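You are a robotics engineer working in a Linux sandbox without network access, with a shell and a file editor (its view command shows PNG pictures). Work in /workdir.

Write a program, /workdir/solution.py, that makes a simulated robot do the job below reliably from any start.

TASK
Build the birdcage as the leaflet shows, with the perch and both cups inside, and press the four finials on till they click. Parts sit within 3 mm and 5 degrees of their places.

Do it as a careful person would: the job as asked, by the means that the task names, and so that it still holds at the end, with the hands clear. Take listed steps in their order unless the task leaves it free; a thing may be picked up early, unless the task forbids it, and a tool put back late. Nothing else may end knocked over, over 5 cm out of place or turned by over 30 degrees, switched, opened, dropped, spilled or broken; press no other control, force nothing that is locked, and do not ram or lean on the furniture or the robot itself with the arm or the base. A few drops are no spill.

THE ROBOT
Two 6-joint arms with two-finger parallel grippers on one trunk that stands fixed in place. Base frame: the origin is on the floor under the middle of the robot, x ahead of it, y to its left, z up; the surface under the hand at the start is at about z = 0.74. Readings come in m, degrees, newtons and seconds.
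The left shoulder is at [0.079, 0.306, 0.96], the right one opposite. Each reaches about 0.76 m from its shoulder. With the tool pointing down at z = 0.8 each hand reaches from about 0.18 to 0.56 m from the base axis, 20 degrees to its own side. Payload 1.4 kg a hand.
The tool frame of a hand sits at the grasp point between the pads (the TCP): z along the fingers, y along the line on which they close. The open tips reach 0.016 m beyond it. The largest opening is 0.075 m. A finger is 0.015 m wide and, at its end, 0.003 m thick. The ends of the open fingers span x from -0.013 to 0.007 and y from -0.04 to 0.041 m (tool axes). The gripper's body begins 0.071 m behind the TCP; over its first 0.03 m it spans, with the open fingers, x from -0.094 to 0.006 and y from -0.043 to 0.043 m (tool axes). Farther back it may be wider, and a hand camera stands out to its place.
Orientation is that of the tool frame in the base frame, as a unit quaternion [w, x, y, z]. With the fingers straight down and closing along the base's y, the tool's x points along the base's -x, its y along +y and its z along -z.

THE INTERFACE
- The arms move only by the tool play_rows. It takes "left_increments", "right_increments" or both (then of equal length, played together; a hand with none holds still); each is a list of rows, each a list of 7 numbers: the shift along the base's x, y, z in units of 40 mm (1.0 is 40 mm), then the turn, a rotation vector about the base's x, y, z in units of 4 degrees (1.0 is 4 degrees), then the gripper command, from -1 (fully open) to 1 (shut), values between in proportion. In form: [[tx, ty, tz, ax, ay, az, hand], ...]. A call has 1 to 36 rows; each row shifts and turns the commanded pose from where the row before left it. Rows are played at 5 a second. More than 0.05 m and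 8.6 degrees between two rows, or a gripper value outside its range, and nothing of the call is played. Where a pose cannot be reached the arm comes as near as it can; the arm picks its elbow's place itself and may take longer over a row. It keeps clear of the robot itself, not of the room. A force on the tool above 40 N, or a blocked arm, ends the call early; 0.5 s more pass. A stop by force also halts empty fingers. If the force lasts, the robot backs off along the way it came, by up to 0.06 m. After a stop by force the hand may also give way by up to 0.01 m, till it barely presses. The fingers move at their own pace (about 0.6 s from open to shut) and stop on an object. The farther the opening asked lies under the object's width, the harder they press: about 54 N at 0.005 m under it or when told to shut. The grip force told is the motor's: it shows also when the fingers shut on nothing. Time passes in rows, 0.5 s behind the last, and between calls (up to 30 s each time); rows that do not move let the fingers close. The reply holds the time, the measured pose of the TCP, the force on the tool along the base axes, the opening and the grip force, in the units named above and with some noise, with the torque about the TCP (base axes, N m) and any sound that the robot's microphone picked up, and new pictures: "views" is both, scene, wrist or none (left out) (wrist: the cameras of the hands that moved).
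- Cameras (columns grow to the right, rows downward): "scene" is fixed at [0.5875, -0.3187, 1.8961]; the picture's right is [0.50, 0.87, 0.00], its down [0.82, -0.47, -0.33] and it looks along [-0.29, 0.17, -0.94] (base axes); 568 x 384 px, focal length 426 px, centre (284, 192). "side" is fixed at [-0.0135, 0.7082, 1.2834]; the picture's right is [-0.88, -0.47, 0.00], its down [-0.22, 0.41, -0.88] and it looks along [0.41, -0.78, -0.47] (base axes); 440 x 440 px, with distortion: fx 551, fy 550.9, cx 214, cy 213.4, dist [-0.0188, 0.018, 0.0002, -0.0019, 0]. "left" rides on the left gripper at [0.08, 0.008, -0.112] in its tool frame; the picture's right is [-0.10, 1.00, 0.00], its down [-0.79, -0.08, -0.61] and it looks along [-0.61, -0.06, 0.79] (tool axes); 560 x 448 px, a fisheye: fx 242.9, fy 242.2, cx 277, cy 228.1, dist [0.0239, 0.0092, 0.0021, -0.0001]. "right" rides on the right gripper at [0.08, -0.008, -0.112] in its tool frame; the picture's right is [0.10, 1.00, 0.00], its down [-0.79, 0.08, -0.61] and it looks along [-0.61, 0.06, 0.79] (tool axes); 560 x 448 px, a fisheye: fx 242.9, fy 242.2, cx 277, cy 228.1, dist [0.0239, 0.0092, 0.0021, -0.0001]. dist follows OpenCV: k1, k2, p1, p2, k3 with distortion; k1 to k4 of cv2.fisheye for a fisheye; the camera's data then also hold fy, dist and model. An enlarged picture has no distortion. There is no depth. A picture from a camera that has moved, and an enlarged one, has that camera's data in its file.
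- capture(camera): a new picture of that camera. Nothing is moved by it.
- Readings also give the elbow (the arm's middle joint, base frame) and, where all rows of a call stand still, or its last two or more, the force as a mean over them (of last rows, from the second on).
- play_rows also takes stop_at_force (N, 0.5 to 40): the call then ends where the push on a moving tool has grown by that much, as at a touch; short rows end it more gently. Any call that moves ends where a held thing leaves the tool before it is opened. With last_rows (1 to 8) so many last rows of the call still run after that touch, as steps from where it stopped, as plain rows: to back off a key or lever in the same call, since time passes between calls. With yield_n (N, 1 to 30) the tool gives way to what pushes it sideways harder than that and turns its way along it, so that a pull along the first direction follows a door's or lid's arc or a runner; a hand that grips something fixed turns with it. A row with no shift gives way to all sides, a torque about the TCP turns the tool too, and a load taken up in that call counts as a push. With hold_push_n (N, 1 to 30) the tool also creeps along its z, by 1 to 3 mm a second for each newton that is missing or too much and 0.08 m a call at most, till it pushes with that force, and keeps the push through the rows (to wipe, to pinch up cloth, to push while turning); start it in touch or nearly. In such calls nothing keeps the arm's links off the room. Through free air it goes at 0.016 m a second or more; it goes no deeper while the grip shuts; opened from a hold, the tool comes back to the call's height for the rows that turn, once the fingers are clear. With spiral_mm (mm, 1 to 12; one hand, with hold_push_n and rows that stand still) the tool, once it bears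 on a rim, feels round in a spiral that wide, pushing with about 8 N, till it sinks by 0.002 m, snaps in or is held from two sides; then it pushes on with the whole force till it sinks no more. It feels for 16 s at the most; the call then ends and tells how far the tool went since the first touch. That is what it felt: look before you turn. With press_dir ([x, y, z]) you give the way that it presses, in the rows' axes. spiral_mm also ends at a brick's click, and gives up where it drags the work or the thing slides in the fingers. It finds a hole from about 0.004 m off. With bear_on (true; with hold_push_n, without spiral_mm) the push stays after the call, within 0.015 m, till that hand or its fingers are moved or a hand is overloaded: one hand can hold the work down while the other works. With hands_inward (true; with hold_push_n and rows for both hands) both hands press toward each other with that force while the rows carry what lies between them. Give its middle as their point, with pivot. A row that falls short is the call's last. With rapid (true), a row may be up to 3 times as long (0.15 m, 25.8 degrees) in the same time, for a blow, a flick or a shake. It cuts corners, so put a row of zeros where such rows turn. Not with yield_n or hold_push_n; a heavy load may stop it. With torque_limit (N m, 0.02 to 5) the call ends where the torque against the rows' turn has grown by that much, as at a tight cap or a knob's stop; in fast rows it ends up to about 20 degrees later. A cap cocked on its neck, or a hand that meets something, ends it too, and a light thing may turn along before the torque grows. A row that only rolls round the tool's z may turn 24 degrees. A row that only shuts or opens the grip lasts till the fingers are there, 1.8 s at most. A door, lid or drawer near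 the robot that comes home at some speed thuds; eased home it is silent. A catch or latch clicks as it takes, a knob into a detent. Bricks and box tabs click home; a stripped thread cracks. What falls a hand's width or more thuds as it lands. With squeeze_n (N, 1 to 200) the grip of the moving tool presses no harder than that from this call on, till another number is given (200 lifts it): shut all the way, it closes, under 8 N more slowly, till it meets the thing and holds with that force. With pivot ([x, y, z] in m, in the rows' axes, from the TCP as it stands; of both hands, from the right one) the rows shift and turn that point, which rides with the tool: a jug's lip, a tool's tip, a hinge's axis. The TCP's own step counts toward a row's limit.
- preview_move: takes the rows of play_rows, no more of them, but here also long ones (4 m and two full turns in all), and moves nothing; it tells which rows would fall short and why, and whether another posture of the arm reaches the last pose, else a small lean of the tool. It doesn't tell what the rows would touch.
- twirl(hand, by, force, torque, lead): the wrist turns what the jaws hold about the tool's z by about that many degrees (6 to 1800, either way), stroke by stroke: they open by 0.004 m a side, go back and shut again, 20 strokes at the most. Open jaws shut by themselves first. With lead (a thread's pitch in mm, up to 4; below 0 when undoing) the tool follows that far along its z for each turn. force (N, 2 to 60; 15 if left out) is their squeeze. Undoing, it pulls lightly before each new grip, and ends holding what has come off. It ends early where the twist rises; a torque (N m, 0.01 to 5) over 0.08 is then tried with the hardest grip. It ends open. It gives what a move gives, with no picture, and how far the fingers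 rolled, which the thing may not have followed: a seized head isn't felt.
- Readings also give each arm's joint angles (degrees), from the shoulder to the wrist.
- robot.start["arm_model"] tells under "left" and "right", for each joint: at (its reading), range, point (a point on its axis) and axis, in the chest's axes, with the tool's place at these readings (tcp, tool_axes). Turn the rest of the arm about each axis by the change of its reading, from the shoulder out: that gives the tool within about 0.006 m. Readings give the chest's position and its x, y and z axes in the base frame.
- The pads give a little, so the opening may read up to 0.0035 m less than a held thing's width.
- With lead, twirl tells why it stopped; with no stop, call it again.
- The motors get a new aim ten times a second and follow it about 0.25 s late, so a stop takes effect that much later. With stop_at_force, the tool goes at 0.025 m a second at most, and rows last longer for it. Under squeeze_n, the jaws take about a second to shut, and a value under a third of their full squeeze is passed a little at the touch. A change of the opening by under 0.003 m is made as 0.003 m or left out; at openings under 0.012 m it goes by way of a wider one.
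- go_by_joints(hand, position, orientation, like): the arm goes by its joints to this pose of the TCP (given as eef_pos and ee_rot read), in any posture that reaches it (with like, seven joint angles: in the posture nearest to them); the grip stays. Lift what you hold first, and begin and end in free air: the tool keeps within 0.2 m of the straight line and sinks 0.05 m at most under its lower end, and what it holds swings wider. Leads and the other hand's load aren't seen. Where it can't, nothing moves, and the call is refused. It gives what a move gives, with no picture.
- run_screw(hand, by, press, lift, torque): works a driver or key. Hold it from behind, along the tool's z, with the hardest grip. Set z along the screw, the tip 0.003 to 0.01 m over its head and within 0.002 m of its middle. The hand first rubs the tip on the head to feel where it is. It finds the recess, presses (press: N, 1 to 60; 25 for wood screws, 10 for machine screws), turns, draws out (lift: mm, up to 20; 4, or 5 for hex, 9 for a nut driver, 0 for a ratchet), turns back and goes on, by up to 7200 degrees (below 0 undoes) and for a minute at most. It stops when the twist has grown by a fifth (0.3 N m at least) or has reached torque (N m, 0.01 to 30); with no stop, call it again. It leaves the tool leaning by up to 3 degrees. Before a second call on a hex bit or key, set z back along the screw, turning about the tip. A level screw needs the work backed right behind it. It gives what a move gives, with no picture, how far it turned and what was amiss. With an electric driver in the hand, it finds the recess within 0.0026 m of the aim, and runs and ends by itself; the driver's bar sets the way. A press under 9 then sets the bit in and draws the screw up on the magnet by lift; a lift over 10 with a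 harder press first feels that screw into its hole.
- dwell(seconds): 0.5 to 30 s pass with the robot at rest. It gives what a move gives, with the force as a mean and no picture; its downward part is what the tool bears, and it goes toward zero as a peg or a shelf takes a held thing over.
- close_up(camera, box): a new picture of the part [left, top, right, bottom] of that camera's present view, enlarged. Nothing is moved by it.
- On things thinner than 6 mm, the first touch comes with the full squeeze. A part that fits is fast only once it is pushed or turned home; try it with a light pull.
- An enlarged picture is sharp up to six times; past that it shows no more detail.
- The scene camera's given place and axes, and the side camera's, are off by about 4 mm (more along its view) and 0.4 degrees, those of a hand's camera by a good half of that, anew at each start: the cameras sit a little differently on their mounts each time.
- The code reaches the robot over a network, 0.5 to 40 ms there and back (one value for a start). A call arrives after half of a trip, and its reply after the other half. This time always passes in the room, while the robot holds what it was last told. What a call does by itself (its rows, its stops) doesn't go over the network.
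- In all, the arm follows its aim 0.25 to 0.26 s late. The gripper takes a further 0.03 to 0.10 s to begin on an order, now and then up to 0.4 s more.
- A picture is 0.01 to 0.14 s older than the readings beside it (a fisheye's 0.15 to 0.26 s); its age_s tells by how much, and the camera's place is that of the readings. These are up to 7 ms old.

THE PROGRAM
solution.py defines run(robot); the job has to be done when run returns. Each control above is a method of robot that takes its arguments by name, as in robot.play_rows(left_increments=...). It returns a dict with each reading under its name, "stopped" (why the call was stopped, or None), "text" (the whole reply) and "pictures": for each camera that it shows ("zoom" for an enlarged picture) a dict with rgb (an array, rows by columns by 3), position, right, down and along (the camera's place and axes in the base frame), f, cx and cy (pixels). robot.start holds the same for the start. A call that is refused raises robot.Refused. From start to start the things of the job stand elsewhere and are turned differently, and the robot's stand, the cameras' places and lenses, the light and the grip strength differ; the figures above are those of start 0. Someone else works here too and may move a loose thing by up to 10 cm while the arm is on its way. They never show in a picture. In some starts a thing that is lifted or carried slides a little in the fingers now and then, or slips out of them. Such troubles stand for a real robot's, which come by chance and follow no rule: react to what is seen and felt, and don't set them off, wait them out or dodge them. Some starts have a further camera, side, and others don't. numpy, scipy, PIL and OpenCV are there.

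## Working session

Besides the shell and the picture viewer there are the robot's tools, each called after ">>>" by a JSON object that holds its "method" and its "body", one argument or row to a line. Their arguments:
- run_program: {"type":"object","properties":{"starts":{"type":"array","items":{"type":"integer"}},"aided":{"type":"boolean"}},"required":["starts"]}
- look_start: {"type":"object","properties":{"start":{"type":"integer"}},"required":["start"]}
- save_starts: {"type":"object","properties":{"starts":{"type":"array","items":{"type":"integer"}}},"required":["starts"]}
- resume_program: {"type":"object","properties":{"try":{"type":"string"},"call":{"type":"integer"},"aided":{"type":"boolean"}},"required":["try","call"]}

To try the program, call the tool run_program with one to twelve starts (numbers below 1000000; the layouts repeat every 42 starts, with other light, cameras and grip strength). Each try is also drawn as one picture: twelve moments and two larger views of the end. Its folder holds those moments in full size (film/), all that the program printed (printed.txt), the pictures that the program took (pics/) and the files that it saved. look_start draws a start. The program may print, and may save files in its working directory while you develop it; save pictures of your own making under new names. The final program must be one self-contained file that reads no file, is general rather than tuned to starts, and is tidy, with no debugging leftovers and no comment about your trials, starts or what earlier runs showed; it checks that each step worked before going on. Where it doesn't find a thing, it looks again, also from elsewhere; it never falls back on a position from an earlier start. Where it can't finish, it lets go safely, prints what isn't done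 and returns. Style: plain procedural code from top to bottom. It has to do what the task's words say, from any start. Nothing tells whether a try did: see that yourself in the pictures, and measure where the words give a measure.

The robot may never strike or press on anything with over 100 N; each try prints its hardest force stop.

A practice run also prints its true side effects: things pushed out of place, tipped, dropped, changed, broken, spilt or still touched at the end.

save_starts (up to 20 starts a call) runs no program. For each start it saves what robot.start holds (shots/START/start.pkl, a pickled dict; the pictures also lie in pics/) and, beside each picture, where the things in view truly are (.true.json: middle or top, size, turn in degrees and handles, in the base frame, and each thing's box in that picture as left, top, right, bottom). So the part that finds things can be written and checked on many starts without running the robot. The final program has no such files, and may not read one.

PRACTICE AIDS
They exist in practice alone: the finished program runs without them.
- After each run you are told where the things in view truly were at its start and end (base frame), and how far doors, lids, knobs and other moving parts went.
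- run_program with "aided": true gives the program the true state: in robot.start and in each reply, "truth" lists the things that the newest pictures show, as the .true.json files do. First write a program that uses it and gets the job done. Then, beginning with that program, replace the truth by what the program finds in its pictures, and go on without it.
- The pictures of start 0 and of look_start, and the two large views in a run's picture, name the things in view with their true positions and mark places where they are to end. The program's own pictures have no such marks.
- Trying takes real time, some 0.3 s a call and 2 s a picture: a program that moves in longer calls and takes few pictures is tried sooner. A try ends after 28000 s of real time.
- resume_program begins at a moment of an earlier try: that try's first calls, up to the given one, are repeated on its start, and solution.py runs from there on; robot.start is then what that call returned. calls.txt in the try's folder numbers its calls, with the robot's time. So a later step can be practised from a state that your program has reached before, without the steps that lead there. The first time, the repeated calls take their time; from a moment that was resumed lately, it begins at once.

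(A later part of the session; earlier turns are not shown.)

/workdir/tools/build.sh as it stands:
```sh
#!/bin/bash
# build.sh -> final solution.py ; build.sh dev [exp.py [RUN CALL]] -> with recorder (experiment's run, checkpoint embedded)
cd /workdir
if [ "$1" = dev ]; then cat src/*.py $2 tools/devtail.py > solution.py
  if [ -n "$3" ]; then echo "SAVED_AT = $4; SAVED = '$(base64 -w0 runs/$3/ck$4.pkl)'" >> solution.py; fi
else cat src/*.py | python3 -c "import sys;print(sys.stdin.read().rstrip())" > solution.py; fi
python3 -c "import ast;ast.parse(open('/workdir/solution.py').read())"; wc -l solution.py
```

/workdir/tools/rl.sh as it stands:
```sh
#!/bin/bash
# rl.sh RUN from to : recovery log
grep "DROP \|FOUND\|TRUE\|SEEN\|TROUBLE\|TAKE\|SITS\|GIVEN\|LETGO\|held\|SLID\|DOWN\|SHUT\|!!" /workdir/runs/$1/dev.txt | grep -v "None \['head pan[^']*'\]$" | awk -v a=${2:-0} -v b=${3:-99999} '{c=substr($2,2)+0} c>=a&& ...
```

>>> {"method": "run_program", "body": {
  "starts": [4,13,24,31],
  "aided": true
}}

```text
start 4: the program ran to its end; ended at 1041 s after 672 calls; force stops 0; side effects: aviary post is still touched; picture: runs/035_start4/film.png
truly, at the start (base frame, m): cage floor middle [0.423, -0.155, 0.752], turned 10.0 degrees; grooved post middle [0.437, 0.271, 0.829], turned -90.0 degrees; grooved post middle [0.493, 0.271, 0.829], turned -90.0 degrees; grooved post middle [0.437, 0.219, 0.829], turned -90.0 degrees; grooved post middle [0.493, 0.219, 0.829], turned -90.0 degrees; perch middle [0.35, 0.235, 0.787], turned -90.0 degrees; seed cup middle [0.218, -0.148, 0.756], turned 140.0 degrees; water cup middle [0.582, -0.21, 0.756], turned -164.0 degrees; short panel middle [0.455, 0.159, 0.81], turned 0.0 degrees; short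 panel middle [0.455, 0.113, 0.81], turned 0.0 degrees; long plain panel middle [0.455, 0.067, 0.81], turned 0.0 degrees; door panel middle [0.455, 0.021, 0.81], turned 0.0 degrees; cage roof middle [0.515, -0.573, 0.78], turned 24.0 degrees; finial middle [0.434, -0.303, 0.749], turned 12.0 degrees; finial middle [0.318, -0.401, 0.749], turned 169.0 degrees; finial middle [0.297, -0.314, 0.749], turned 77.0 degrees
truly, at the end (base frame, m): cage floor middle [0.325, -0.105, 0.752], turned 1.0 degrees; grooved post middle [0.234, -0.041, 0.831], turned -90.0 degrees; grooved post middle [0.493, 0.271, 0.829], turned -90.0 degrees; grooved post middle [0.046, -0.111, 0.15], turned -35.0 degrees; grooved post middle [0.493, 0.219, 0.829], turned -90.0 degrees; perch middle [0.325, -0.087, 0.789], turned 1.0 degrees; seed cup middle [0.275, -0.134, 0.772], turned 8.0 degrees; water cup middle [0.375, -0.133, 0.772], turned -178.0 degrees; short panel middle [0.455, 0.159, 0.81], turned 0.0 degrees; short panel middle [0.455, 0.113, 0.81], turned 0.0 degrees; long plain panel middle [0.455, 0.067, 0.81], turned 0.0 degrees; door panel middle [0.455, 0.021, 0.81], turned 0.0 degrees; cage roof middle [0.515, -0.573, 0.78], turned 24.0 degrees; finial middle [0.406, -0.321, 0.752], turned -152.0 degrees; finial middle [0.371, -0.444, 0.752], turned -104.0 degrees; finial middle [0.288, -0.326, 0.752], turned -126.0 degrees
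Given up: the post 2 is not where it was. Not fitted: post 2, post 3, post 4, long panel, short panel 1, short panel 2, door panel
clock 1041.0 calls 671 cpu 384

start 13: the program ran to its end; ended at 1258 s after 752 calls; force stops 0; side effects: aviary post is still touched; picture: runs/035_start13/film.png
truly, at the start (base frame, m): cage floor middle [0.386, -0.12, 0.752], turned -87.0 degrees; grooved post middle [0.387, 0.321, 0.829], turned -90.0 degrees; grooved post middle [0.443, 0.321, 0.829], turned -90.0 degrees; grooved post middle [0.387, 0.269, 0.829], turned -90.0 degrees; grooved post middle [0.443, 0.269, 0.829], turned -90.0 degrees; perch middle [0.3, 0.285, 0.787], turned -90.0 degrees; seed cup middle [0.53, -0.246, 0.756], turned 51.0 degrees; water cup middle [0.231, -0.21, 0.756], turned 94.0 degrees; short panel middle [0.405, 0.209, 0.81], turned 0.0 degrees; short panel middle [0.405, 0.163, 0.81], turned 0.0 degrees; long plain panel middle [0.405, 0.117, 0.81], turned 0.0 degrees; door panel middle [0.405, 0.071, 0.81], turned 0.0 degrees; cage roof middle [0.477, -0.538, 0.78], turned -61.0 degrees; finial middle [0.207, -0.092, 0.749], turned 96.0 degrees; finial middle [0.421, -0.276, 0.749], turned 28.0 degrees; finial middle [0.53, -0.097, 0.749], turned -121.0 degrees
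truly, at the end (base frame, m): cage floor middle [0.315, -0.078, 0.752], turned -1.0 degrees; grooved post middle [0.405, -0.014, 0.831], turned 179.0 degrees; grooved post middle [0.138, -0.424, 1.008], turned -55.0 degrees; grooved post middle [0.225, -0.012, 0.831], turned -91.0 degrees; grooved post middle [0.224, -0.142, 0.831], turned -1.0 degrees; perch middle [0.315, -0.06, 0.789], turned 179.0 degrees; seed cup middle [0.265, -0.105, 0.772], turned 49.0 degrees; water cup middle [0.364, -0.106, 0.772], turned 25.0 degrees; short panel middle [0.405, 0.209, 0.81], turned 0.0 degrees; short panel middle [0.405, 0.163, 0.81], turned 0.0 degrees; long plain panel middle [0.405, 0.117, 0.81], turned 0.0 degrees; door panel middle [0.405, 0.071, 0.81], turned 0.0 degrees; cage roof middle [0.477, -0.538, 0.78], turned -61.0 degrees; finial middle [0.276, -0.477, 0.752], turned 178.0 degrees; finial middle [0.437, -0.319, 0.752], turned -137.0 degrees; finial middle [0.278, -0.326, 0.752], turned -89.0 degrees
Given up: out of reach: post 4. Not fitted: post 4, long panel, short panel 1, short panel 2, door panel
clock 1231.1 calls 752 cpu 455

start 24: the program ran to its end; ended at 1892 s after 1178 calls; force stops 0; side effects: none; picture: runs/035_start24/film.png
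truly, at the start (base frame, m): cage floor middle [0.256, -0.079, 0.752], turned -90.0 degrees; grooved post middle [0.387, 0.321, 0.829], turned -90.0 degrees; grooved post middle [0.443, 0.321, 0.829], turned -90.0 degrees; grooved post middle [0.387, 0.269, 0.829], turned -90.0 degrees; grooved post middle [0.443, 0.269, 0.829], turned -90.0 degrees; perch middle [0.3, 0.285, 0.787], turned -90.0 degrees; seed cup middle [0.479, -0.026, 0.756], turned -164.0 degrees; water cup middle [0.455, -0.194, 0.756], turned -96.0 degrees; short panel middle [0.405, 0.209, 0.81], turned 0.0 degrees; short panel middle [0.405, 0.163, 0.81], turned 0.0 degrees; long plain panel middle [0.405, 0.117, 0.81], turned 0.0 degrees; door panel middle [0.405, 0.071, 0.81], turned 0.0 degrees; cage roof middle [0.339, -0.502, 0.78], turned -159.0 degrees; finial middle [0.502, -0.339, 0.749], turned 75.0 degrees; finial middle [0.474, -0.105, 0.749], turned -138.0 degrees; finial middle [0.428, -0.085, 0.749], turned -136.0 degrees
truly, at the end (base frame, m): cage floor middle [0.326, -0.061, 0.752], turned -1.0 degrees; grooved post middle [0.415, -0.127, 0.831], turned 89.0 degrees; grooved post middle [0.236, 0.005, 0.831], turned -90.0 degrees; grooved post middle [0.235, -0.126, 0.831], turned -1.0 degrees; grooved post middle [0.416, 0.003, 0.831], turned 179.0 degrees; perch middle [0.326, -0.044, 0.789], turned -1.0 degrees; seed cup middle [0.275, -0.089, 0.772], turned -104.0 degrees; water cup middle [0.375, -0.09, 0.772], turned -51.0 degrees; short panel middle [0.416, -0.062, 0.828], turned -90.0 degrees; short panel middle [0.236, -0.06, 0.828], turned -91.0 degrees; long plain panel middle [0.326, 0.004, 0.828], turned -1.0 degrees; door panel middle [0.325, -0.127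, 0.828], turned -1.0 degrees; cage roof middle [0.339, -0.502, 0.78], turned -159.0 degrees; finial middle [0.488, -0.403, 0.752], turned 79.0 degrees; finial middle [0.249, -0.285, 0.752], turned -88.0 degrees; finial middle [0.409, -0.287, 0.752], turned -91.0 degrees
clock 1892.3 calls 1178 cpu 591

start 31: the program ran to its end; ended at 1191 s after 759 calls; force stops 0; side effects: none; picture: runs/035_start31/film.png
truly, at the start (base frame, m): cage floor middle [0.282, 0.011, 0.752], turned -65.0 degrees; grooved post middle [0.387, 0.421, 0.829], turned -90.0 degrees; grooved post middle [0.443, 0.421, 0.829], turned -90.0 degrees; grooved post middle [0.387, 0.369, 0.829], turned -90.0 degrees; grooved post middle [0.443, 0.369, 0.829], turned -90.0 degrees; perch middle [0.3, 0.385, 0.787], turned -90.0 degrees; seed cup middle [0.465, 0.113, 0.756], turned 139.0 degrees; water cup middle [0.535, -0.058, 0.756], turned 115.0 degrees; short panel middle [0.405, 0.309, 0.81], turned 0.0 degrees; short panel middle [0.405, 0.263, 0.81], turned 0.0 degrees; long plain panel middle [0.405, 0.217, 0.81], turned 0.0 degrees; door panel middle [0.405, 0.171, 0.81], turned 0.0 degrees; cage roof middle [0.358, -0.45, 0.78], turned -29.0 degrees; finial middle [0.21, -0.171, 0.749], turned -180.0 degrees; finial middle [0.376, -0.268, 0.749], turned 76.0 degrees; finial middle [0.486, -0.197, 0.749], turned 158.0 degrees
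truly, at the end (base frame, m): cage floor middle [0.327, 0.02, 0.752], turned 0.0 degrees; grooved post middle [0.417, 0.085, 0.831], turned -180.0 degrees; grooved post middle [0.417, -0.044, 0.831], turned 90.0 degrees; grooved post middle [0.237, -0.045, 0.831], turned 0.0 degrees; grooved post middle [0.237, 0.085, 0.831], turned -90.0 degrees; perch middle [0.327, 0.038, 0.789], turned -180.0 degrees; seed cup middle [0.277, -0.007, 0.772], turned -177.0 degrees; water cup middle [0.377, -0.008, 0.772], turned 131.0 degrees; short panel middle [0.237, 0.02, 0.828], turned -90.0 degrees; short panel middle [0.526, 0.225, 0.759], turned 65.0 degrees; long plain panel middle [0.327, 0.086, 0.828], turned 0.0 degrees; door panel middle [0.405, 0.163, 0.81], turned 0.0 degrees; cage roof middle [0.358, -0.45, 0.78], turned -29.0 degrees; finial middle [0.449, -0.321, 0.752], turned 139.0 degrees; finial middle [0.369, -0.278, 0.752], turned 118.0 degrees; finial middle [0.449, -0.198, 0.752], turned -46.0 degrees
Given up: out of reach: short panel 1. Not fitted: short panel 1, door panel
clock 1191.5 calls 759 cpu 319
```

```bash
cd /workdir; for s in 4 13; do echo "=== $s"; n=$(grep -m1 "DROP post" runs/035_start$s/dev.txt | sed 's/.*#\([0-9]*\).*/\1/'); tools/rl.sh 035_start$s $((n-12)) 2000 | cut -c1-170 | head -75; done
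```

```text
=== 4
#331 TAKE post 1 left 3.88 [-9 27 95 54 -20 84]>[-61 19 106 37 -10 31] to [227 -35 764]/-90
#341 SHUT .0192 [-1.1 -.1 .4]
#342 held .0192 [2.9 -.2 -.3]
#342 DROP post 1 2 [428 219 798]/-90
#356 SLID post 1 [.1 26.7 -1 ] [9.3 -.3 .4]
#367 SLID post 1 [-.1 26.2 2.2] [12.2 -.1 .6]
#417 LETGO post 1 [-2.1 9.4 -4.3] [5.3 .8 .2] [-1.2 2.3 9.6]
#420 !! play_rows None ['heard: thud, thud']
#421 TROUBLE the post 1 does not sit right
#428 TRUE [([437, 271, 829]), -90.0, 0), ([46, -111, 150]), -35.0, 90)]
#432 FOUND post 1 False
#432 TAKE post 1 left 2.69 [-0 29 98 54 -15 -86]>[-79 51 59 67 14 105] to [227 -168 764]/0
#434 SEEN post 1 turned 93.3 [421 216.3 826.1] z [.033 .184 .982] x [1 .04 -.04]
#434 TROUBLE the post 1 does not lie as it seemed
#435 TAKE post 1 left 3.22 [-2 27 99 53 -36 88]>[-68 42 74 41 -10 23] to [227 -168 764]/0
#439 SEEN post 1 turned 177.5 [421.6 217 826.1] z [-.029 .38 .925] x [-1 -.02 -.03]
#439 TROUBLE the post 1 does not lie as it seemed
#439 TAKE post 1 left 3.24 [-13 28 96 59 17 -101]>[43 -13 147 32 -38 72] to [260 400 754]/60
#443 SEEN post 1 turned 9.6 [421.7 229.3 842.6] z [.071 .488 .87 ] x [-1 .08 .04]
#445 SEEN post 1 turned 4.7 [420.2 227.1 842.6] z [.019 .528 .849] x [-1 .02 .01]
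#447 SHUT .0183 [2.4 0 -.2]
#449 held .0181 [0 .6 -1.4]
#460 DOWN [3.1 -2.1 -8.5] [-.2 -.5 0 ] [-2.1 .2 6.6]
#460 LETGO post 1 [3.1 -2.1 -8.5] [-.2 -.5 0 ] [-2.1 .2 6.6]
#464 TROUBLE the post 1 is not where it was
#471 TRUE [([250, 409, 750]), -123.0, 90), ([46, -111, 150]), -35.0, 90)]
#475 FOUND post 1 ([238, 403, 783]), 'z', [-.87, .45, .2 ]), 'x', [-.18, .09, -.98]))
#475 TAKE post 1 left 2.41 [37 -2 154 18 -21 66]>[57 40 118 53 -47 -46] to [300 400 754]/-60
#477 SEEN post 1 turned 10.9 [233.6 412.3 777.7] z [-.822 .447 .353] x [-.26 .25 -.93]
#479 SEEN post 1 turned 1.4 [234.1 412.8 777.7] z [-.817 .439 .373] x [-.28 .26 -.92]
#479 TRUE [([250, 409, 750]), -123.0, 90), ([47, -111, 150]), -35.0, 90)]
#483 SHUT .0 [-1.3 -1.3 .4]
#485 TROUBLE the post 1 is not where it was
#492 TRUE [([250, 409, 750]), -123.0, 90), ([46, -111, 150]), -35.0, 90)]
#496 FOUND post 1 ([242, 410, 751]), 'z', [-.87, .5 , -.02]), 'x', [.01, -.01, -1 ]))
#496 TAKE post 1 left 3.84 [29 16 147 17 -1 62]>[11 28 127 25 -0 -15] to [399 394 750]/-150
#498 SEEN post 1 turned 1.5 [238.9 410.9 748.7] z [-.859 .512 .005] x [-.01 -0 -1 ]
#500 SEEN post 1 turned 1.0 [238.4 411.7 748.7] z [-.867 .498 .006] x [-.01 0 -1 ]
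#502 SHUT .0193 [.7 -2 7.3]
#503 held .0193 [1.2 .3 -3.3]
#515 DOWN [-1 -.1 -1 ] [.1 .2 .1] [-.5 .1 9.7]
#515 LETGO post 1 [-1 -.1 -1 ] [.1 .2 .1] [-.5 .1 9.7]
#519 SEEN post 1 turned 1.7 [339.1 361.2 750.1] z [-.867 -.498 -.014] x [-0 .03 -1 ]
#519 TRUE [([352, 359, 750]), -63.0, 90), ([46, -111, 150]), -35.0, 90)]
#519 TAKE post 1 left 2.71 [7 20 149 -22 14 -14]>[64 46 121 51 -43 -38] to [260 400 754]/-60
#523 SEEN post 1 turned .8 [341 361 749.5] z [-.864 -.504 -.007] x [-0 .02 -1 ]
#525 SEEN post 1 turned .8 [339.7 361.5 749.1] z [-.863 -.506 -0 ] x [-0 0 -1]
#528 SHUT .0191 [-4.7 -1.2 8.9]
#529 held .0191 [-.5 -.4 -2.2]
#537 DOWN [2.5 -4.1 6.6] [-2.5 -.4 1.1] [-1.5 1.1 7 ]
#537 LETGO post 1 [2.5 -4.1 6.6] [-2.5 -.4 1.1] [-1.5 1.1 7 ]
#541 SEEN post 1 turned .6 [262.3 398.6 829.7] z [0 0 1] x [.5 -.86 0 ]
#541 TRUE [([271, 403, 823]), -59.0, 0), ([46, -111, 150]), -35.0, 90)]
#541 TAKE post 1 left 4.00 [22 -4 133 49 -10 85]>[-64 28 94 49 -5 29] to [226 -38 764]/-90
#545 SEEN post 1 turned 1.4 [263.2 406 819.3] z [0 0 1] x [.52 -.85 0 ]
#547 SEEN post 1 turned 1.4 [262.9 405.4 819.9] z [0 0 1] x [.52 -.86 0 ]
#549 SHUT .0192 [-.4 -.3 -.5]
#550 held .0192 [1.1 -.9 -2.2]
#576 LETGO post 1 [.3 -1.1 .3] [-.1 -.2 -.2] [-.2 -2.1 11.2]
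#580 SITS post 1
#584 TAKE post 2 left 1.74 [-16 35 87 71 38 -107]>[-48 57 51 40 -25 37] to [409 -166 764]/91
#588 TROUBLE the post 2 is not where it was
#597 TAKE post 2 left 1.19 [-16 36 87 71 38 -107]>[-48 56 52 39 -26 37] to [409 -166 764]/91
#601 TROUBLE the post 2 is not where it was
#610 TAKE post 2 left .44 [-16 36 87 71 38 -107]>[-48 56 52 39 -26 37] to [409 -166 764]/91
#614 TROUBLE the post 2 is not where it was
#623 TAKE post 2 left -.28 [-16 36 87 71 38 -107]>[-48 56 52 39 -26 37] to [409 -166 764]/91
#629 SHUT .0 [-.7 .7 -.6]
#631 TROUBLE the post 2 is not where it was
#640 TAKE post 2 left -.79 [-16 35 87 72 38 -107]>[-48 57 51 40 -26 37] to [409 -166 764]/91
#644 TROUBLE the post 2 is not where it was
#653 TAKE post 2 left -.65 [-16 35 88 71 38 -107]>[-48 57 51 39 -26 37] to [409 -166 764]/91
#657 TROUBLE the post 2 is not where it was
#666 TAKE post 2 left -.63 [-16 35 88 71 38 -107]>[-48 57 52 39 -26 37] to [409 -166 764]/91
#670 TROUBLE the post 2 is not where it was
=== 13
#354 SITS perch
#358 TAKE post 1 left 3.53 [5 14 115 47 -6 -86]>[-78 43 69 62 4 101] to [226 -147 764]/-0
#364 SHUT .0192 [0 -.5 2.3]
#365 held .0192 [.3 -.1 -2.2]
#365 DROP post 1 7 [260 264 903]/-96
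#366 !! play_rows None ['heard: thud']
#367 TROUBLE the post 1 slipped out of the fingers
#374 TRUE [([387, 321, 829]), -90.0, 0), ([356, 268, 768]), -60.0, 75)]
#377 FOUND post 1 ([357, 264, 767]), 'z', [.81, .53, .24]), 'x', [.51, -.85, .15]))
#377 TAKE post 1 right 1.75 [70 75 44 17 -36 20]>[11 50 88 33 38 -77] to [500 -228 750]/-0
#381 SEEN post 1 turned 2.0 [363.6 268 771.2] z [.813 .516 .271] x [.49 -.86 .15]
#383 SEEN post 1 turned .2 [363.5 267.7 772 ] z [.812 .516 .272] x [.49 -.86 .16]
#387 SHUT .0192 [-.7 -3.8 1.6]
#389 held .0192 [-.8 -3.2 -1.7]
#397 DOWN [-1.2 1.3 1.1] [.3 .3 -.1] [-3.8 -2.6 7.3]
#397 LETGO post 1 [-1.2 1.3 1.1] [.3 .3 -.1] [-3.8 -2.6 7.3]
#401 SEEN post 1 turned 2.0 [499.7 -162.9 751.6] z [.032 .999 .011] x [1 -.03 -.01]
#401 TRUE [([387, 321, 829]), -90.0, 0), ([496, -160, 750]), -2.0, 90)]
#401 TAKE post 1 left 2.56 [-38 69 52 24 -36 43]>[66 25 126 55 -34 -45] to [260 400 754]/-150
#406 SEEN post 1 turned 12.5 [502.1 -165.8 759.4] z [.022 .979 -.203] x [1 -.03 -.04]
#408 SEEN post 1 turned 3.7 [501.3 -165 758.8] z [.016 .99 -.14 ] x [1 -.02 -.03]
#412 SHUT .0192 [2.5 -1.1 .6]
#413 held .0195 [3.9 -2.5 -2.6]
#422 DOWN [3 -6.4 1.9] [-1.8 -.5 .8] [-1 1.3 6.2]
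#422 LETGO post 1 [3 -6.4 1.9] [-1.8 -.5 .8] [-1 1.3 6.2]
#426 TROUBLE the post 1 is not where it was
#433 TRUE [([387, 321, 829]), -90.0, 0), ([239, 431, 750]), -166.0, 90)]
#436 FOUND post 1 ([240, 426, 753]), 'z', [-.29, .96, .03]), 'x', [.96, .29, .04]))
#436 TAKE post 1 left 2.97 [69 44 115 43 -20 -33]>[-41 42 88 -8 -17 10] to [500 -120 754]/-150
#438 SEEN post 1 turned 1.6 [234.2 427.1 755.4] z [-.289 .957 .013] x [.96 .29 .06]
#440 SEEN post 1 turned 1.0 [233.6 427.3 755.9] z [-.29 .957 .01 ] x [.96 .29 .04]
#444 SHUT .0195 [-.3 -.1 4.1]
#445 held .0192 [0 .9 -1.4]
#454 DOWN [5.6 -4.9 2.1] [-1.1 -1 .1] [-3.9 2.1 6.7]
#454 LETGO post 1 [5.6 -4.9 2.1] [-1.1 -1 .1] [-3.9 2.1 6.7]
#458 SEEN post 1 turned 2.6 [506.2 -124.4 825.8] z [0 0 1] x [-.87 -.49 0 ]
#458 TRUE [([387, 321, 829]), -90.0, 0)]
#458 TAKE post 1 right 3.97 [22 45 68 52 1 -8]>[61 13 114 39 7 -30] to [227 -17 764]/-90
#465 SEEN post 1 turned 91.2 [504.2 -122.9 823.1] z [0 0 1] x [.51 -.86 0 ]
#465 TROUBLE the post 1 does not lie as it seemed
#465 TAKE post 1 left 3.44 [-42 49 70 13 -13 11]>[-56 -0 140 -4 -25 24] to [227 -17 764]/-90
#472 SEEN post 1 turned 1.2 [506.6 -123.7 824.2] z [0 0 1] x [.52 -.85 0 ]
#474 SEEN post 1 turned 1.4 [505.9 -123.8 824.7] z [0 0 1] x [.51 -.86 0 ]
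#476 SHUT .0192 [-2.7 2.2 0 ]
#477 held .019 [1.2 -1.4 -.7]
#541 LETGO post 1 [-1.9 -4.2 -1.4] [-1.7 -.4 -.6] [-.9 3.5 8.1]
#545 SITS post 1
#549 TAKE post 3 left 3.49 [4 26 99 52 -6 -87]>[-78 43 68 62 3 102] to [227 -147 764]/-0
#556 SHUT .0192 [-.4 -.8 -.2]
#557 held .0192 [1 0 -.8]
#581 LETGO post 3 [.6 2.3 -.3] [0 -.3 -.2] [-1.5 -3.3 9.6]
#585 SITS post 3
#589 TAKE post 4 left 3.38 [-7 28 97 57 34 -99]>[-49 49 62 37 -24 35] to [407 -148 764]/90
#597 SHUT .0192 [-2.4 -.5 -.4]
#598 held .0192 [.6 -.8 -1.3]
#598 DROP post 4 10 [495 465 1042]/-78
#599 !! play_rows None ['heard: thud']
#600 TROUBLE the post 4 slipped out of the fingers
#607 TRUE [([387, 321, 829]), -90.0, 0), ([582, 424, 750]), 56.0, 90)]
#609 FOUND post 4 ([583, 420, 750]), 'z', [.87, -.5 , -0 ]), 'x', [0 , .01, -1 ]))
#609 TAKE post 4 left 3.94 [21 50 90 8 -30 43]>[-37 66 57 25 -32 44] to [500 -52 750]/-90
#611 SEEN post 4 turned .3 [581.9 425.5 751 ] z [.864 -.504 -.007] x [0 .02 -1 ]
#613 SEEN post 4 turned .9 [581.4 427.1 751.5] z [.865 -.501 -.012] x [-.01 .01 -1 ]
#616 SHUT .0192 [-.8 -.4 1.3]
#617 held .0192 [4.7 2.1 -2.7]
#627 DOWN [-.2 -1.2 -2.5] [-.7 .4 -.3] [-5.9 3.8 9.7]
#627 LETGO post 4 [-.2 -1.2 -2.5] [-.7 .4 -.3] [-5.9 3.8 9.7]
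#631 SEEN post 4 turned 2.7 [500.2 -120.7 753.2] z [-.007 -.999 .044] x [.02 -.04 -1 ]
#631 TRUE [([387, 321, 829]), -90.0, 0), ([495, -117, 750]), -3.0, 90)]
#631 TAKE post 4 right 3.02 [2 54 89 34 32 91]>[30 23 112 43 -55 88] to [420 -240 754]/-60
#636 SEEN post 4 turned 2.1 [498.9 -119.7 750.6] z [-.006 -.999 .035] x [.05 -.03 -1 ]
#638 SEEN post 4 turned 1.3 [498.4 -118.9 749.8] z [-.004 -1 .021] x [.03 -.02 -1 ]
#643 SHUT .0192 [-1.7 -.4 2 ]
#644 held .0192 [3.7 -.9 -2.5]
#648 SLID post 4 [-14.5 21.3 2 ] [11.4 7.8 -.1]
```

```bash
cd /workdir; tools/rl.sh 035_start13 643 2000 | cut -c1-170 | uniq | head -40; echo; s=31; n=$(grep -m1 "DROP short" runs/035_start$s/dev.txt | sed 's/.*#\([0-9]*\).*/\1/'); tools/rl.sh 035_start$s $((n-12)) 2000 | cut -c1-170 | uniq | head -40; grep -c DROP runs/035_start*/dev.txt
```

```text
#643 SHUT .0192 [-1.7 -.4 2 ]
#644 held .0192 [3.7 -.9 -2.5]
#648 SLID post 4 [-14.5 21.3 2 ] [11.4 7.8 -.1]
#649 TROUBLE the post 4 slipped out of the fingers
#657 TRUE [([387, 321, 829]), -90.0, 0), ([139, -425, 1009]), -58.0, 54)]
#660 FOUND post 4 ([443, 286, 826]), 'z', [-.26, .13, -.96]), 'x', [.05, -.99, -.15]))
#661 TAKE post 2 left 3.99 [4 9 120 32 -2 3]>[-43 40 73 52 -13 46] to [408 -18 764]/180
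#669 SHUT .0192 [1.3 -.3 -.7]
#670 held .0192 [0 .7 -1.4]
#693 LETGO post 2 [-.5 1.6 .4] [-0 0 -.3] [2.4 -3.2 8.1]
#697 SITS post 2
#697 TAKE post 4 left 2.78 [-9 6 151 -36 13 -1]>[15 51 91 53 4 14] to [408 400 750]/-90
#701 TROUBLE the post 4 is not where it was
#708 TRUE [([405, -14, 831]), 179.0, 0), ([138, -424, 1008]), -57.0, 54)]
#712 FOUND post 4 ([463, 296, 819]), 'z', [-.06, -.35, .93]), 'x', [-1 , .04, -.05]))
#712 TAKE post 4 left 3.72 [-2 27 98 49 -16 90]>[-68 48 65 28 -14 17] to [260 -240 754]/180
#714 SEEN post 4 turned 7.9 [465.5 302.1 815.5] z [-.022 -.437 .899] x [-1 -.06 -.06]
#714 TRUE [([405, -14, 831]), 179.0, 0), ([138, -424, 1008]), -56.0, 54)]
#716 SEEN post 4 turned 3.2 [462.8 300.3 815.8] z [-.05 -.396 .917] x [-.99 -.07 -.08]
#718 SHUT .0 [-2.2 .2 -.8]
#720 TROUBLE the post 4 is not where it was
#731 FOUND post 4 ([463, 296, 819]), 'z', [-.06, -.36, .93]), 'x', [.02, .93, .36]))
#731 TAKE post 4 left 3.56 [-1 27 98 48 11 -89]>[27 23 106 47 -10 -93] to [420 400 754]/120
#733 SEEN post 4 turned 87.3 [456 289.5 811.8] z [-.106 -.578 .809] x [.99 -.01 .12]
#733 TROUBLE the post 4 does not lie as it seemed
#733 TAKE post 4 left 2.85 [-9 24 107 38 -5 81]>[-40 38 87 11 5 -9] to [500 -40 754]/60
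#737 SEEN post 4 turned 179.4 [457.1 287.4 817.3] z [-.11 -.545 .831] x [-.99 .02 -.12]
#737 TROUBLE the post 4 does not lie as it seemed
#737 TAKE post 4 left 2.59 [-5 23 106 42 13 -94]>[35 19 116 44 -19 -85] to [380 400 754]/-150
#741 TROUBLE the post 4 is not where it was
#752 FOUND post 4 ([413, -12, 823]), 'z', [.08, .12, -.99]), 'x', [.25, .96, .13]))
#752 TROUBLE out of reach: post 4

#679 SITS long panel
#684 TAKE short panel 1 left 3.37 [-8 -1 146 -10 5 -8]>[-28 27 101 26 -40 51] to [414 20 764]/-90
#690 SHUT .0069 [-.2 -.3 -1.3]
#691 held .0069 [.7 -.5 -.9]
#691 DROP short panel 1 6 [400 246 926]/0
#692 !! play_rows None ['heard: thud']
#693 TROUBLE the short panel 1 slipped out of the fingers
#700 TRUE [([526, 225, 759]), 65.0, 99)]
#704 FOUND short panel 1 ([520, 225, 758]), 'z', [.89, -.42, -.16]), 'x', [.41, .91, -.07]))
#705 TAKE short panel 2 left 3.75 [2 6 131 13 -2 0]>[-52 3 128 24 -19 32] to [234 19 764]/-90
#711 SHUT .0069 [-.9 .1 2.2]
#712 held .0069 [.1 0 -2.3]
#752 LETGO short panel 2 [-.3 .6 -.4] [-.2 -0 -.1] [.5 1.6 8.4]
#756 SITS short panel 2
#756 TROUBLE out of reach: short panel 1
#757 TROUBLE out of reach: short panel 1
runs/035_start13/dev.txt:3
runs/035_start24/dev.txt:5
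runs/035_start31/dev.txt:4
runs/035_start4/dev.txt:2
```

```bash
cd /workdir; tools/lg.sh 035_start13 643 665 | cut -c1-170 | head -40; cat src/50_motion.py
```

```text
#643 SHUT .0192 [-1.7 -.4 2]
#644 held .0192 [3.7 -.9 -2.5]
#644 PATH post 4 .048 3 .3s rows 28
#648 SLID post 4 [-14.5 21.3 2] [11.4 7.8 -.1]
#649 TROUBLE the post 4 slipped out of the fingers
#657 TRUE [(array([387., 321., 829]), -90.0, 0), (array([139., -425., 1009]), -58.0, 54), (array([225., -12., 831]), -91.0, 0), (array([224., -142., 
#660 FOUND post 4 (array([443., 286., 826]), 'z', array([-.26, .13, -.96]), 'x', array([.05, -.99, -.15]))
#660 UPRIGHT post 4 None
#661 TAKE post 2 left 3.99 [4 9 120 32 -2 3]>[-43 40 73 52 -13 46] to [408 -18 764]/180
# ---------------------------------------------------------------- moving the arms

ARMS = {}       # per hand: commanded and read pose, grip, load, and the errors of its readings
THINGS = {}     # name -> pose, of all that stands on the table or in the cage
PLACED = {}     # name -> pose on the cage's floor, of the parts that are built in
FALLEN = set()  # names of the things that have got out of hand, and may lie any way up
SPOILT = []     # tool poses of the grasps that have led to a mishap
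BEFORE = {}     # name -> the picture from above, just before that part was taken from the rack

# The errors: joint offsets, a twist of the base, a twist of the tool, and one that holds only nearby.
ERROR_SPREAD = np.r_[np.array([1.5, 2.5, 2.5, 3.5, 2.5, 2.5]) * DEG, [7 * MM] * 3, [0.4 * DEG] * 3,
                     [3 * MM] * 3, [0.7 * DEG] * 3, [1.2 * MM] * 3, [0.3 * DEG] * 3]
PARKED = np.array([60, -30, 110, 70, 0, 0]) * DEG


class Trouble(Exception):
    """A step went wrong and has to be looked at anew."""


def reading(reply, hand):
    T = shift(reply[hand + '_eef_pos'])
    T[:3, :3] = Rotation.from_quat(np.roll(reply[hand + '_ee_rot'], -1)).as_matrix()
    return T


def take_readings(reply):
    for hand, arm in ARMS.items():
        arm.update(read=reading(reply, hand), opening=reply[hand + '_opening'],
                   force=np.array(reply[hand + '_force']))


def true_tool(hand, q=None, error=None):
    """Where the tool really is at these joint readings, by default the present ones."""
    e = ARMS[hand]['error'] if error is None else error
    q = joints(hand, ARMS[hand]['read']) if q is None else q
    return twist(e[6:12]) @ frames(hand, q + e[:6])[-1] @ twist(e[12:18] + e[18:])


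def posture(hand, T):
    """The joint readings that really bring the tool to these poses."""
    e = ARMS[hand]['error']
    return joints(hand, inv(twist(e[6:12])) @ T @ inv(twist(e[12:18] + e[18:]))) - e[:6]


def play(robot, hand, postures, **options):
    """Command the postures, one a row; gives the reason if the robot stopped early."""
    arm, rows = ARMS[hand], []
    if leeway(np.array(postures)).min() < min(leeway(aimed(hand)), 0) - DEG:
        raise Trouble(f'the {hand} arm cannot reach so far')
    for T in frames(hand, np.array(postures))[-1]:
        way, swing = (T - arm['aim'])[:3, 3], rotation_of(T @ inv(arm['aim']))
        rows.append([*way / 0.04, *swing / (4 * DEG), arm['grip']])
        arm['aim'] = T
    for k in range(0, len(rows), 36):
        reply = robot.play_rows(**{hand + '_increments': np.array(rows[k:k + 36]).tolist()}, **options)
        take_readings(reply)
        arm['heard'] += reply['text']
        stopped = reply['stopped'] or ('out of reach' if 'out of reach' in reply['text'] else None)
        if stopped:
            arm['aim'] = arm['read']
        if arm['load'] and arm['opening'] < grip_of(arm['load'][0])['width'] / 2:
            name, arm['load'] = arm['load'][0], None
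            FALLEN.add(name)
            raise Trouble(f'the {name} slipped out of the fingers')
        if stopped:
            return stopped
    return None


def aimed(hand):
    return joints(hand, ARMS[hand]['aim'])


def between(a, b, count):
    """Poses from just after a up to b on the straight line."""
    way = rotation_of(b @ inv(a))
    return np.array([shift(s * (b[:3, 3] - a[:3, 3])) @ about(a[:3, 3], s * way) @ a
                     for s in (np.arange(count) + 1) / count])


def paced(hand, path, step):
    """Rows along a chain of postures, gentle at both ends."""
    dense = np.vstack([np.linspace(a, b, 30, endpoint=False) for a, b in zip(path, path[1:])] + [path[-1]])
    T = frames(hand, dense)[-1]
    turns = Rotation.from_matrix(T[1:, :3, :3] @ np.swapaxes(T[:-1, :3, :3], 1, 2)).magnitude()
    turns = np.maximum(turns, np.abs(np.diff(dense, axis=0)).max(1))
    cost = np.r_[0, np.cumsum(np.maximum(norm(np.diff(T[:, :3, 3], axis=0)) / step, turns / (7 * DEG)))]
    speeds = [min(1, 0.35 * (k + 1), 0.35 * (count - k)) for count in [int(cost[-1]) + 3] for k in range(count)]
    marks = np.cumsum(speeds) / sum(speeds) * cost[-1]
    return np.stack([np.interp(marks, cost, column) for column in dense.T], 1)


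def go(robot, hand, path, step=0.035):
    """Move through free air along a chain of postures."""
    stopped = play(robot, hand, paced(hand, [aimed(hand), *path], step))
    if stopped:
        raise Trouble(f'the {hand} arm was stopped: {stopped}')
    arm = ARMS[hand]        # the robot's own aim creeps away from the sum of the rows, so follow it
    arm['aim'] = between(arm['aim'], arm['read'], 4)[0]


def line(robot, hand, T, step=0.015):
    go(robot, hand, posture(hand, between(true_tool(hand, aimed(hand)), T, 6)), step)


def set_grip(robot, hand, opening, **options):
    ARMS[hand]['grip'] = float(np.clip(1 - 2 * opening / WIDEST, -1, 1))
    return play(robot, hand, [aimed(hand)], **options)


def bodies_of(names):
    return [(shape_of(name), THINGS[name]) for name in names]


def arm_bodies(hand, q=None):
    e = ARMS[hand]['error']
    links = frames(hand, (joints(hand, ARMS[hand]['read']) if q is None else q) + e[:6])
    return [(part, twist(e[6:12]) @ links[k]) for k, part in ARM_BULK.items()]


def load_pose(hand):
    return true_tool(hand) @ ARMS[hand]['load'][1]


def load_bodies(hand):
    return [(shape_of(ARMS[hand]['load'][0]), load_pose(hand))] if ARMS[hand]['load'] else []


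def toppled(name):
    """Whether a part of the rack lies on its side, or lay so when it was picked up."""
    poses = [arm['plan']['start'] for arm in ARMS.values() if arm['load'] and arm['load'][0] == name]
    return name in IN_RACK and (poses + [THINGS.get(name, np.eye(4))])[0][2, 2] < 0.75


def other(hand):
    return 'left' if hand == 'right' else 'right'


def obstacles(*but):
    return [TABLE_TOP, TRUNK] + bodies_of(name for name in THINGS if name not in but)


def surroundings(hand):
    return obstacles() + arm_bodies(other(hand)) + load_bodies(other(hand))


def room_for(hand, q, opening, bodies, load=None):
    """The least gap that the arm and its load, as (name, pose in the tool), leave in each posture.

    The robot guards its trunk by its readings, so postures that read as near to it count as tight."""
    e, balls = ARMS[hand]['error'], hand_balls(hand, opening)
    as_read = gap(carried(frames(hand, q)[-1], balls), [TRUNK])
    if load:
        balls = np.vstack([balls, carried(load[1], part_balls(shape_of(load[0])))])
    return np.min([np.maximum(as_read, as_read / 4 + 4 * MM),
                   gap(carried(true_tool(hand, q), balls), bodies + [SHOULDERS]),
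                   gap(carried(twist(e[6:12]), arm_balls(hand, q + e[:6])), bodies)], 0)


def free_path(hand, goal, margin):
    """Postures that lead to the goal, straight or by a way point or two; None if none are found.

    They keep a margin to everything, which may shrink toward the ends."""
    arm, start = ARMS[hand], aimed(hand)
    bodies = surroundings(hand)
    ends = np.array([start, goal])
    end_room, end_place = room_for(hand, ends, arm['opening'], bodies, arm['load']), true_tool(hand, ends)[:, :3, 3]

    def clear(a, b):
        q = np.linspace(a, b, int(np.abs(b - a).max() / (2 * DEG)) + 2)
        away = norm(true_tool(hand, q)[:, None, :3, 3] - end_place)
        need = np.minimum((np.minimum(end_room, end_room * 0.7) - MM + 7.5 * margin * away).min(1), margin)
        return all((room_for(hand, q[k], arm['opening'], bodies, arm['load']) > need[k]).all()
                   for k in (slice(2, None, 5), slice(None)) if len(q[k]))

    if clear(start, goal):
        return [goal]
    reached = [[start], [goal]]
    for attempt in range(400):
        side = attempt % 2
        wide = min(attempt / 60, 1.5)
        T = shift(RNG.normal(size=3) * 0.05 * wide + Z * (0.03 + 0.012 * (attempt % 17))) @ true_tool(hand, ends[side])
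        way = posture(hand, T) + RNG.normal(size=6) * 0.1 * wide
        if leeway(way) < 0:
            way = ends[side] + (PARKED * [0, 1, 1, 1, 1, 1] - ends[side]) * [0, 1, 1, 1, 1, 0] * RNG.uniform(0.1, 1)
        if clear(ends[side], way):
            reached[side].append(way)
            for across in reached[1 - side][:1] + reached[1 - side][1:][-3:]:
                if clear(way, across):
                    return [across, way, goal] if side else [way, across, goal]
    return None


def travel(robot, hand, goal):
    """Go to a posture by a roomy way, resting at its corners; big loads, which may sag and swing, get more room."""
    load = ARMS[hand]['load']
    if np.abs(goal - aimed(hand)).max() < 1.5 * DEG:
        return
    margins = (0.048, 0.04, 0.03, 0.02) if load and load[0] in [*IN_RACK, 'roof'] else (0.03, 0.02)
    path = next(filter(None, (free_path(hand, goal, margin) for margin in margins)), None)
    if not path:
        raise Trouble(f'the {hand} arm finds no free way')
    for corner in path:
        go(robot, hand, [corner], 0.03 if load else 0.04)


def park(robot, hand):
    travel(robot, hand, PARKED * [SIDE[hand], 1, 1, 1, 1, 1])
```

```bash
cd /workdir; tools/build.sh; python3 tools/lint.py; cp solution.py final_036.py; grep -n "truth\|open(\|pickle\|DEV\|DROPS" solution.py
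```

```text
2327 solution.py
unused top: ['run']
grip_of shadows {'lift'}
search_by_hand shadows {'spot'}
triple blanks 0 ends ' PLACED))\n    withdraw(robot)\n'
```

>>> {"method": "run_program", "body": {
  "starts": [134,135,136,137]
}}

```text
start 134: the program ran to its end; ended at 1392 s after 1019 calls; force stops 0; side effects: none; picture: runs/036_start134/film.png
truly, at the start (base frame, m): cage floor middle [0.425, -0.1, 0.752], turned -90.0 degrees; grooved post middle [0.437, 0.321, 0.829], turned -90.0 degrees; grooved post middle [0.493, 0.321, 0.829], turned -90.0 degrees; grooved post middle [0.437, 0.269, 0.829], turned -90.0 degrees; grooved post middle [0.493, 0.269, 0.829], turned -90.0 degrees; perch middle [0.35, 0.285, 0.787], turned -90.0 degrees; seed cup middle [0.261, -0.129, 0.756], turned 75.0 degrees; water cup middle [0.549, -0.074, 0.756], turned 112.0 degrees; short panel middle [0.455, 0.209, 0.81], turned 0.0 degrees; short panel middle [0.455, 0.163, 0.81], turned 0.0 degrees; long plain panel middle [0.455, 0.117, 0.81], turned 0.0 degrees; door panel middle [0.455, 0.071, 0.81], turned 0.0 degrees; cage roof middle [0.336, -0.416, 0.78], turned -19.0 degrees; finial middle [0.347, -0.257, 0.749], turned 102.0 degrees; finial middle [0.558, -0.302, 0.749], turned 11.0 degrees; finial middle [0.264, -0.045, 0.749], turned 171.0 degrees
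truly, at the end (base frame, m): cage floor middle [0.326, -0.061, 0.752], turned 0.0 degrees; grooved post middle [0.416, -0.126, 0.831], turned 90.0 degrees; grooved post middle [0.236, 0.005, 0.831], turned -90.0 degrees; grooved post middle [0.235, -0.125, 0.831], turned 0.0 degrees; grooved post middle [0.417, 0.004, 0.831], turned 180.0 degrees; perch middle [0.326, -0.043, 0.789], turned 0.0 degrees; seed cup middle [0.276, -0.088, 0.772], turned 135.0 degrees; water cup middle [0.376, -0.089, 0.772], turned 110.0 degrees; short panel middle [0.236, -0.06, 0.828], turned -90.0 degrees; short panel middle [0.416, -0.061, 0.828], turned -91.0 degrees; long plain panel middle [0.327, 0.005, 0.828], turned 0.0 degrees; door panel middle [0.326, -0.125, 0.828], turned 0.0 degrees; cage roof middle [0.326, -0.06, 0.935], turned 0.0 degrees; finial middle [0.416, -0.126, 0.915], turned 107.0 degrees; finial middle [0.235, -0.125, 0.915], turned -13.0 degrees; finial middle [0.417, 0.004, 0.915], turned 15.0 degrees

start 135: the program ran to its end; ended at 1414 s after 1042 calls; force stops 0; side effects: none; picture: runs/036_start135/film.png
truly, at the start (base frame, m): cage floor middle [0.38, -0.117, 0.752], turned -89.0 degrees; grooved post middle [0.387, 0.271, 0.829], turned -90.0 degrees; grooved post middle [0.443, 0.271, 0.829], turned -90.0 degrees; grooved post middle [0.387, 0.219, 0.829], turned -90.0 degrees; grooved post middle [0.443, 0.219, 0.829], turned -90.0 degrees; perch middle [0.3, 0.235, 0.787], turned -90.0 degrees; seed cup middle [0.426, -0.312, 0.756], turned 65.0 degrees; water cup middle [0.253, -0.41, 0.756], turned -37.0 degrees; short panel middle [0.405, 0.159, 0.81], turned 0.0 degrees; short panel middle [0.405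, 0.113, 0.81], turned 0.0 degrees; long plain panel middle [0.405, 0.067, 0.81], turned 0.0 degrees; door panel middle [0.405, 0.021, 0.81], turned 0.0 degrees; cage roof middle [0.319, -0.582, 0.78], turned 27.0 degrees; finial middle [0.49, -0.042, 0.749], turned 91.0 degrees; finial middle [0.225, -0.099, 0.749], turned 23.0 degrees; finial middle [0.52, -0.203, 0.749], turned -144.0 degrees
truly, at the end (base frame, m): cage floor middle [0.329, -0.095, 0.752], turned 0.0 degrees; grooved post middle [0.42, -0.031, 0.831], turned 180.0 degrees; grooved post middle [0.419, -0.161, 0.831], turned 90.0 degrees; grooved post middle [0.24, -0.03, 0.831], turned -90.0 degrees; grooved post middle [0.239, -0.16, 0.831], turned -1.0 degrees; perch middle [0.329, -0.077, 0.789], turned -1.0 degrees; seed cup middle [0.279, -0.123, 0.772], turned 109.0 degrees; water cup middle [0.379, -0.123, 0.772], turned -14.0 degrees; short panel middle [0.239, -0.095, 0.828], turned -90.0 degrees; short panel middle [0.419, -0.096, 0.828], turned 89.0 degrees; long plain panel middle [0.33, -0.03, 0.828], turned 0.0 degrees; door panel middle [0.329, -0.16, 0.828], turned -1.0 degrees; cage roof middle [0.33, -0.096, 0.935], turned 180.0 degrees; finial middle [0.42, -0.03, 0.915], turned -50.0 degrees; finial middle [0.24, -0.03, 0.915], turned -48.0 degrees; finial middle [0.239, -0.16, 0.915], turned 177.0 degrees

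start 136: the program ran to its end; ended at 1301 s after 893 calls; force stops 1, the hardest at 42 N; side effects: none; picture: runs/036_start136/film.png
truly, at the start (base frame, m): cage floor middle [0.319, 0.04, 0.752], turned -10.0 degrees; grooved post middle [0.387, 0.421, 0.829], turned -90.0 degrees; grooved post middle [0.443, 0.421, 0.829], turned -90.0 degrees; grooved post middle [0.387, 0.369, 0.829], turned -90.0 degrees; grooved post middle [0.443, 0.369, 0.829], turned -90.0 degrees; perch middle [0.3, 0.385, 0.787], turned -90.0 degrees; seed cup middle [0.57, -0.038, 0.756], turned 12.0 degrees; water cup middle [0.499, -0.13, 0.756], turned 119.0 degrees; short panel middle [0.405, 0.309, 0.81], turned 0.0 degrees; short panel middle [0.405, 0.263, 0.81], turned 0.0 degrees; long plain panel middle [0.405, 0.217, 0.81], turned 0.0 degrees; door panel middle [0.405, 0.171, 0.81], turned 0.0 degrees; cage roof middle [0.535, -0.389, 0.78], turned 172.0 degrees; finial middle [0.272, -0.151, 0.749], turned 43.0 degrees; finial middle [0.368, -0.217, 0.749], turned 160.0 degrees; finial middle [0.351, -0.166, 0.749], turned -91.0 degrees
truly, at the end (base frame, m): cage floor middle [0.323, 0.022, 0.752], turned 0.0 degrees; grooved post middle [0.413, 0.087, 0.831], turned 180.0 degrees; grooved post middle [0.233, 0.087, 0.831], turned -90.0 degrees; grooved post middle [0.412, -0.044, 0.831], turned 90.0 degrees; grooved post middle [0.232, -0.043, 0.831], turned 0.0 degrees; perch middle [0.322, 0.04, 0.789], turned 180.0 degrees; seed cup middle [0.272, -0.006, 0.772], turned 100.0 degrees; water cup middle [0.372, -0.006, 0.772], turned 179.0 degrees; short panel middle [0.233, 0.022, 0.828], turned -90.0 degrees; short panel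 middle [0.413, 0.022, 0.828], turned -90.0 degrees; long plain panel middle [0.323, 0.087, 0.828], turned 0.0 degrees; door panel middle [0.323, -0.043, 0.828], turned 0.0 degrees; cage roof middle [0.322, 0.022, 0.935], turned 180.0 degrees; finial middle [0.232, -0.043, 0.915], turned 21.0 degrees; finial middle [0.233, 0.087, 0.915], turned -147.0 degrees; finial middle [0.412, -0.044, 0.915], turned -165.0 degrees
Given up: out of reach: finial 4. Not fitted: finial 4

start 137: the program ran to its end; ended at 1352 s after 983 calls; force stops 0; side effects: none; picture: runs/036_start137/film.png
truly, at the start (base frame, m): cage floor middle [0.347, -0.034, 0.752], turned -110.0 degrees; grooved post middle [0.387, 0.371, 0.829], turned -90.0 degrees; grooved post middle [0.443, 0.371, 0.829], turned -90.0 degrees; grooved post middle [0.387, 0.319, 0.829], turned -90.0 degrees; grooved post middle [0.443, 0.319, 0.829], turned -90.0 degrees; perch middle [0.3, 0.335, 0.787], turned -90.0 degrees; seed cup middle [0.532, 0.043, 0.756], turned -16.0 degrees; water cup middle [0.191, -0.271, 0.756], turned -179.0 degrees; short panel middle [0.405, 0.259, 0.81], turned 0.0 degrees; short panel middle [0.405, 0.213, 0.81], turned 0.0 degrees; long plain panel middle [0.405, 0.167, 0.81], turned 0.0 degrees; door panel middle [0.405, 0.121, 0.81], turned 0.0 degrees; cage roof middle [0.504, -0.481, 0.78], turned 136.0 degrees; finial middle [0.547, -0.278, 0.749], turned -85.0 degrees; finial middle [0.297, -0.246, 0.749], turned 23.0 degrees; finial middle [0.48, -0.197, 0.749], turned -158.0 degrees
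truly, at the end (base frame, m): cage floor middle [0.319, -0.027, 0.752], turned 0.0 degrees; grooved post middle [0.229, 0.039, 0.831], turned -90.0 degrees; grooved post middle [0.409, -0.092, 0.831], turned 90.0 degrees; grooved post middle [0.228, -0.091, 0.831], turned 0.0 degrees; grooved post middle [0.409, 0.038, 0.831], turned 180.0 degrees; perch middle [0.318, -0.009, 0.789], turned 180.0 degrees; seed cup middle [0.268, -0.055, 0.772], turned -135.0 degrees; water cup middle [0.368, -0.055, 0.772], turned 105.0 degrees; short panel middle [0.228, -0.026, 0.828], turned -90.0 degrees; short panel middle [0.409, -0.026, 0.828], turned -90.0 degrees; long plain panel middle [0.32, 0.038, 0.828], turned 0.0 degrees; door panel middle [0.319, -0.092, 0.828], turned 0.0 degrees; cage roof middle [0.319, -0.027, 0.935], turned 180.0 degrees; finial middle [0.409, -0.092, 0.915], turned -75.0 degrees; finial middle [0.229, 0.039, 0.915], turned -163.0 degrees; finial middle [0.41, 0.038, 0.915], turned -33.0 degrees
```

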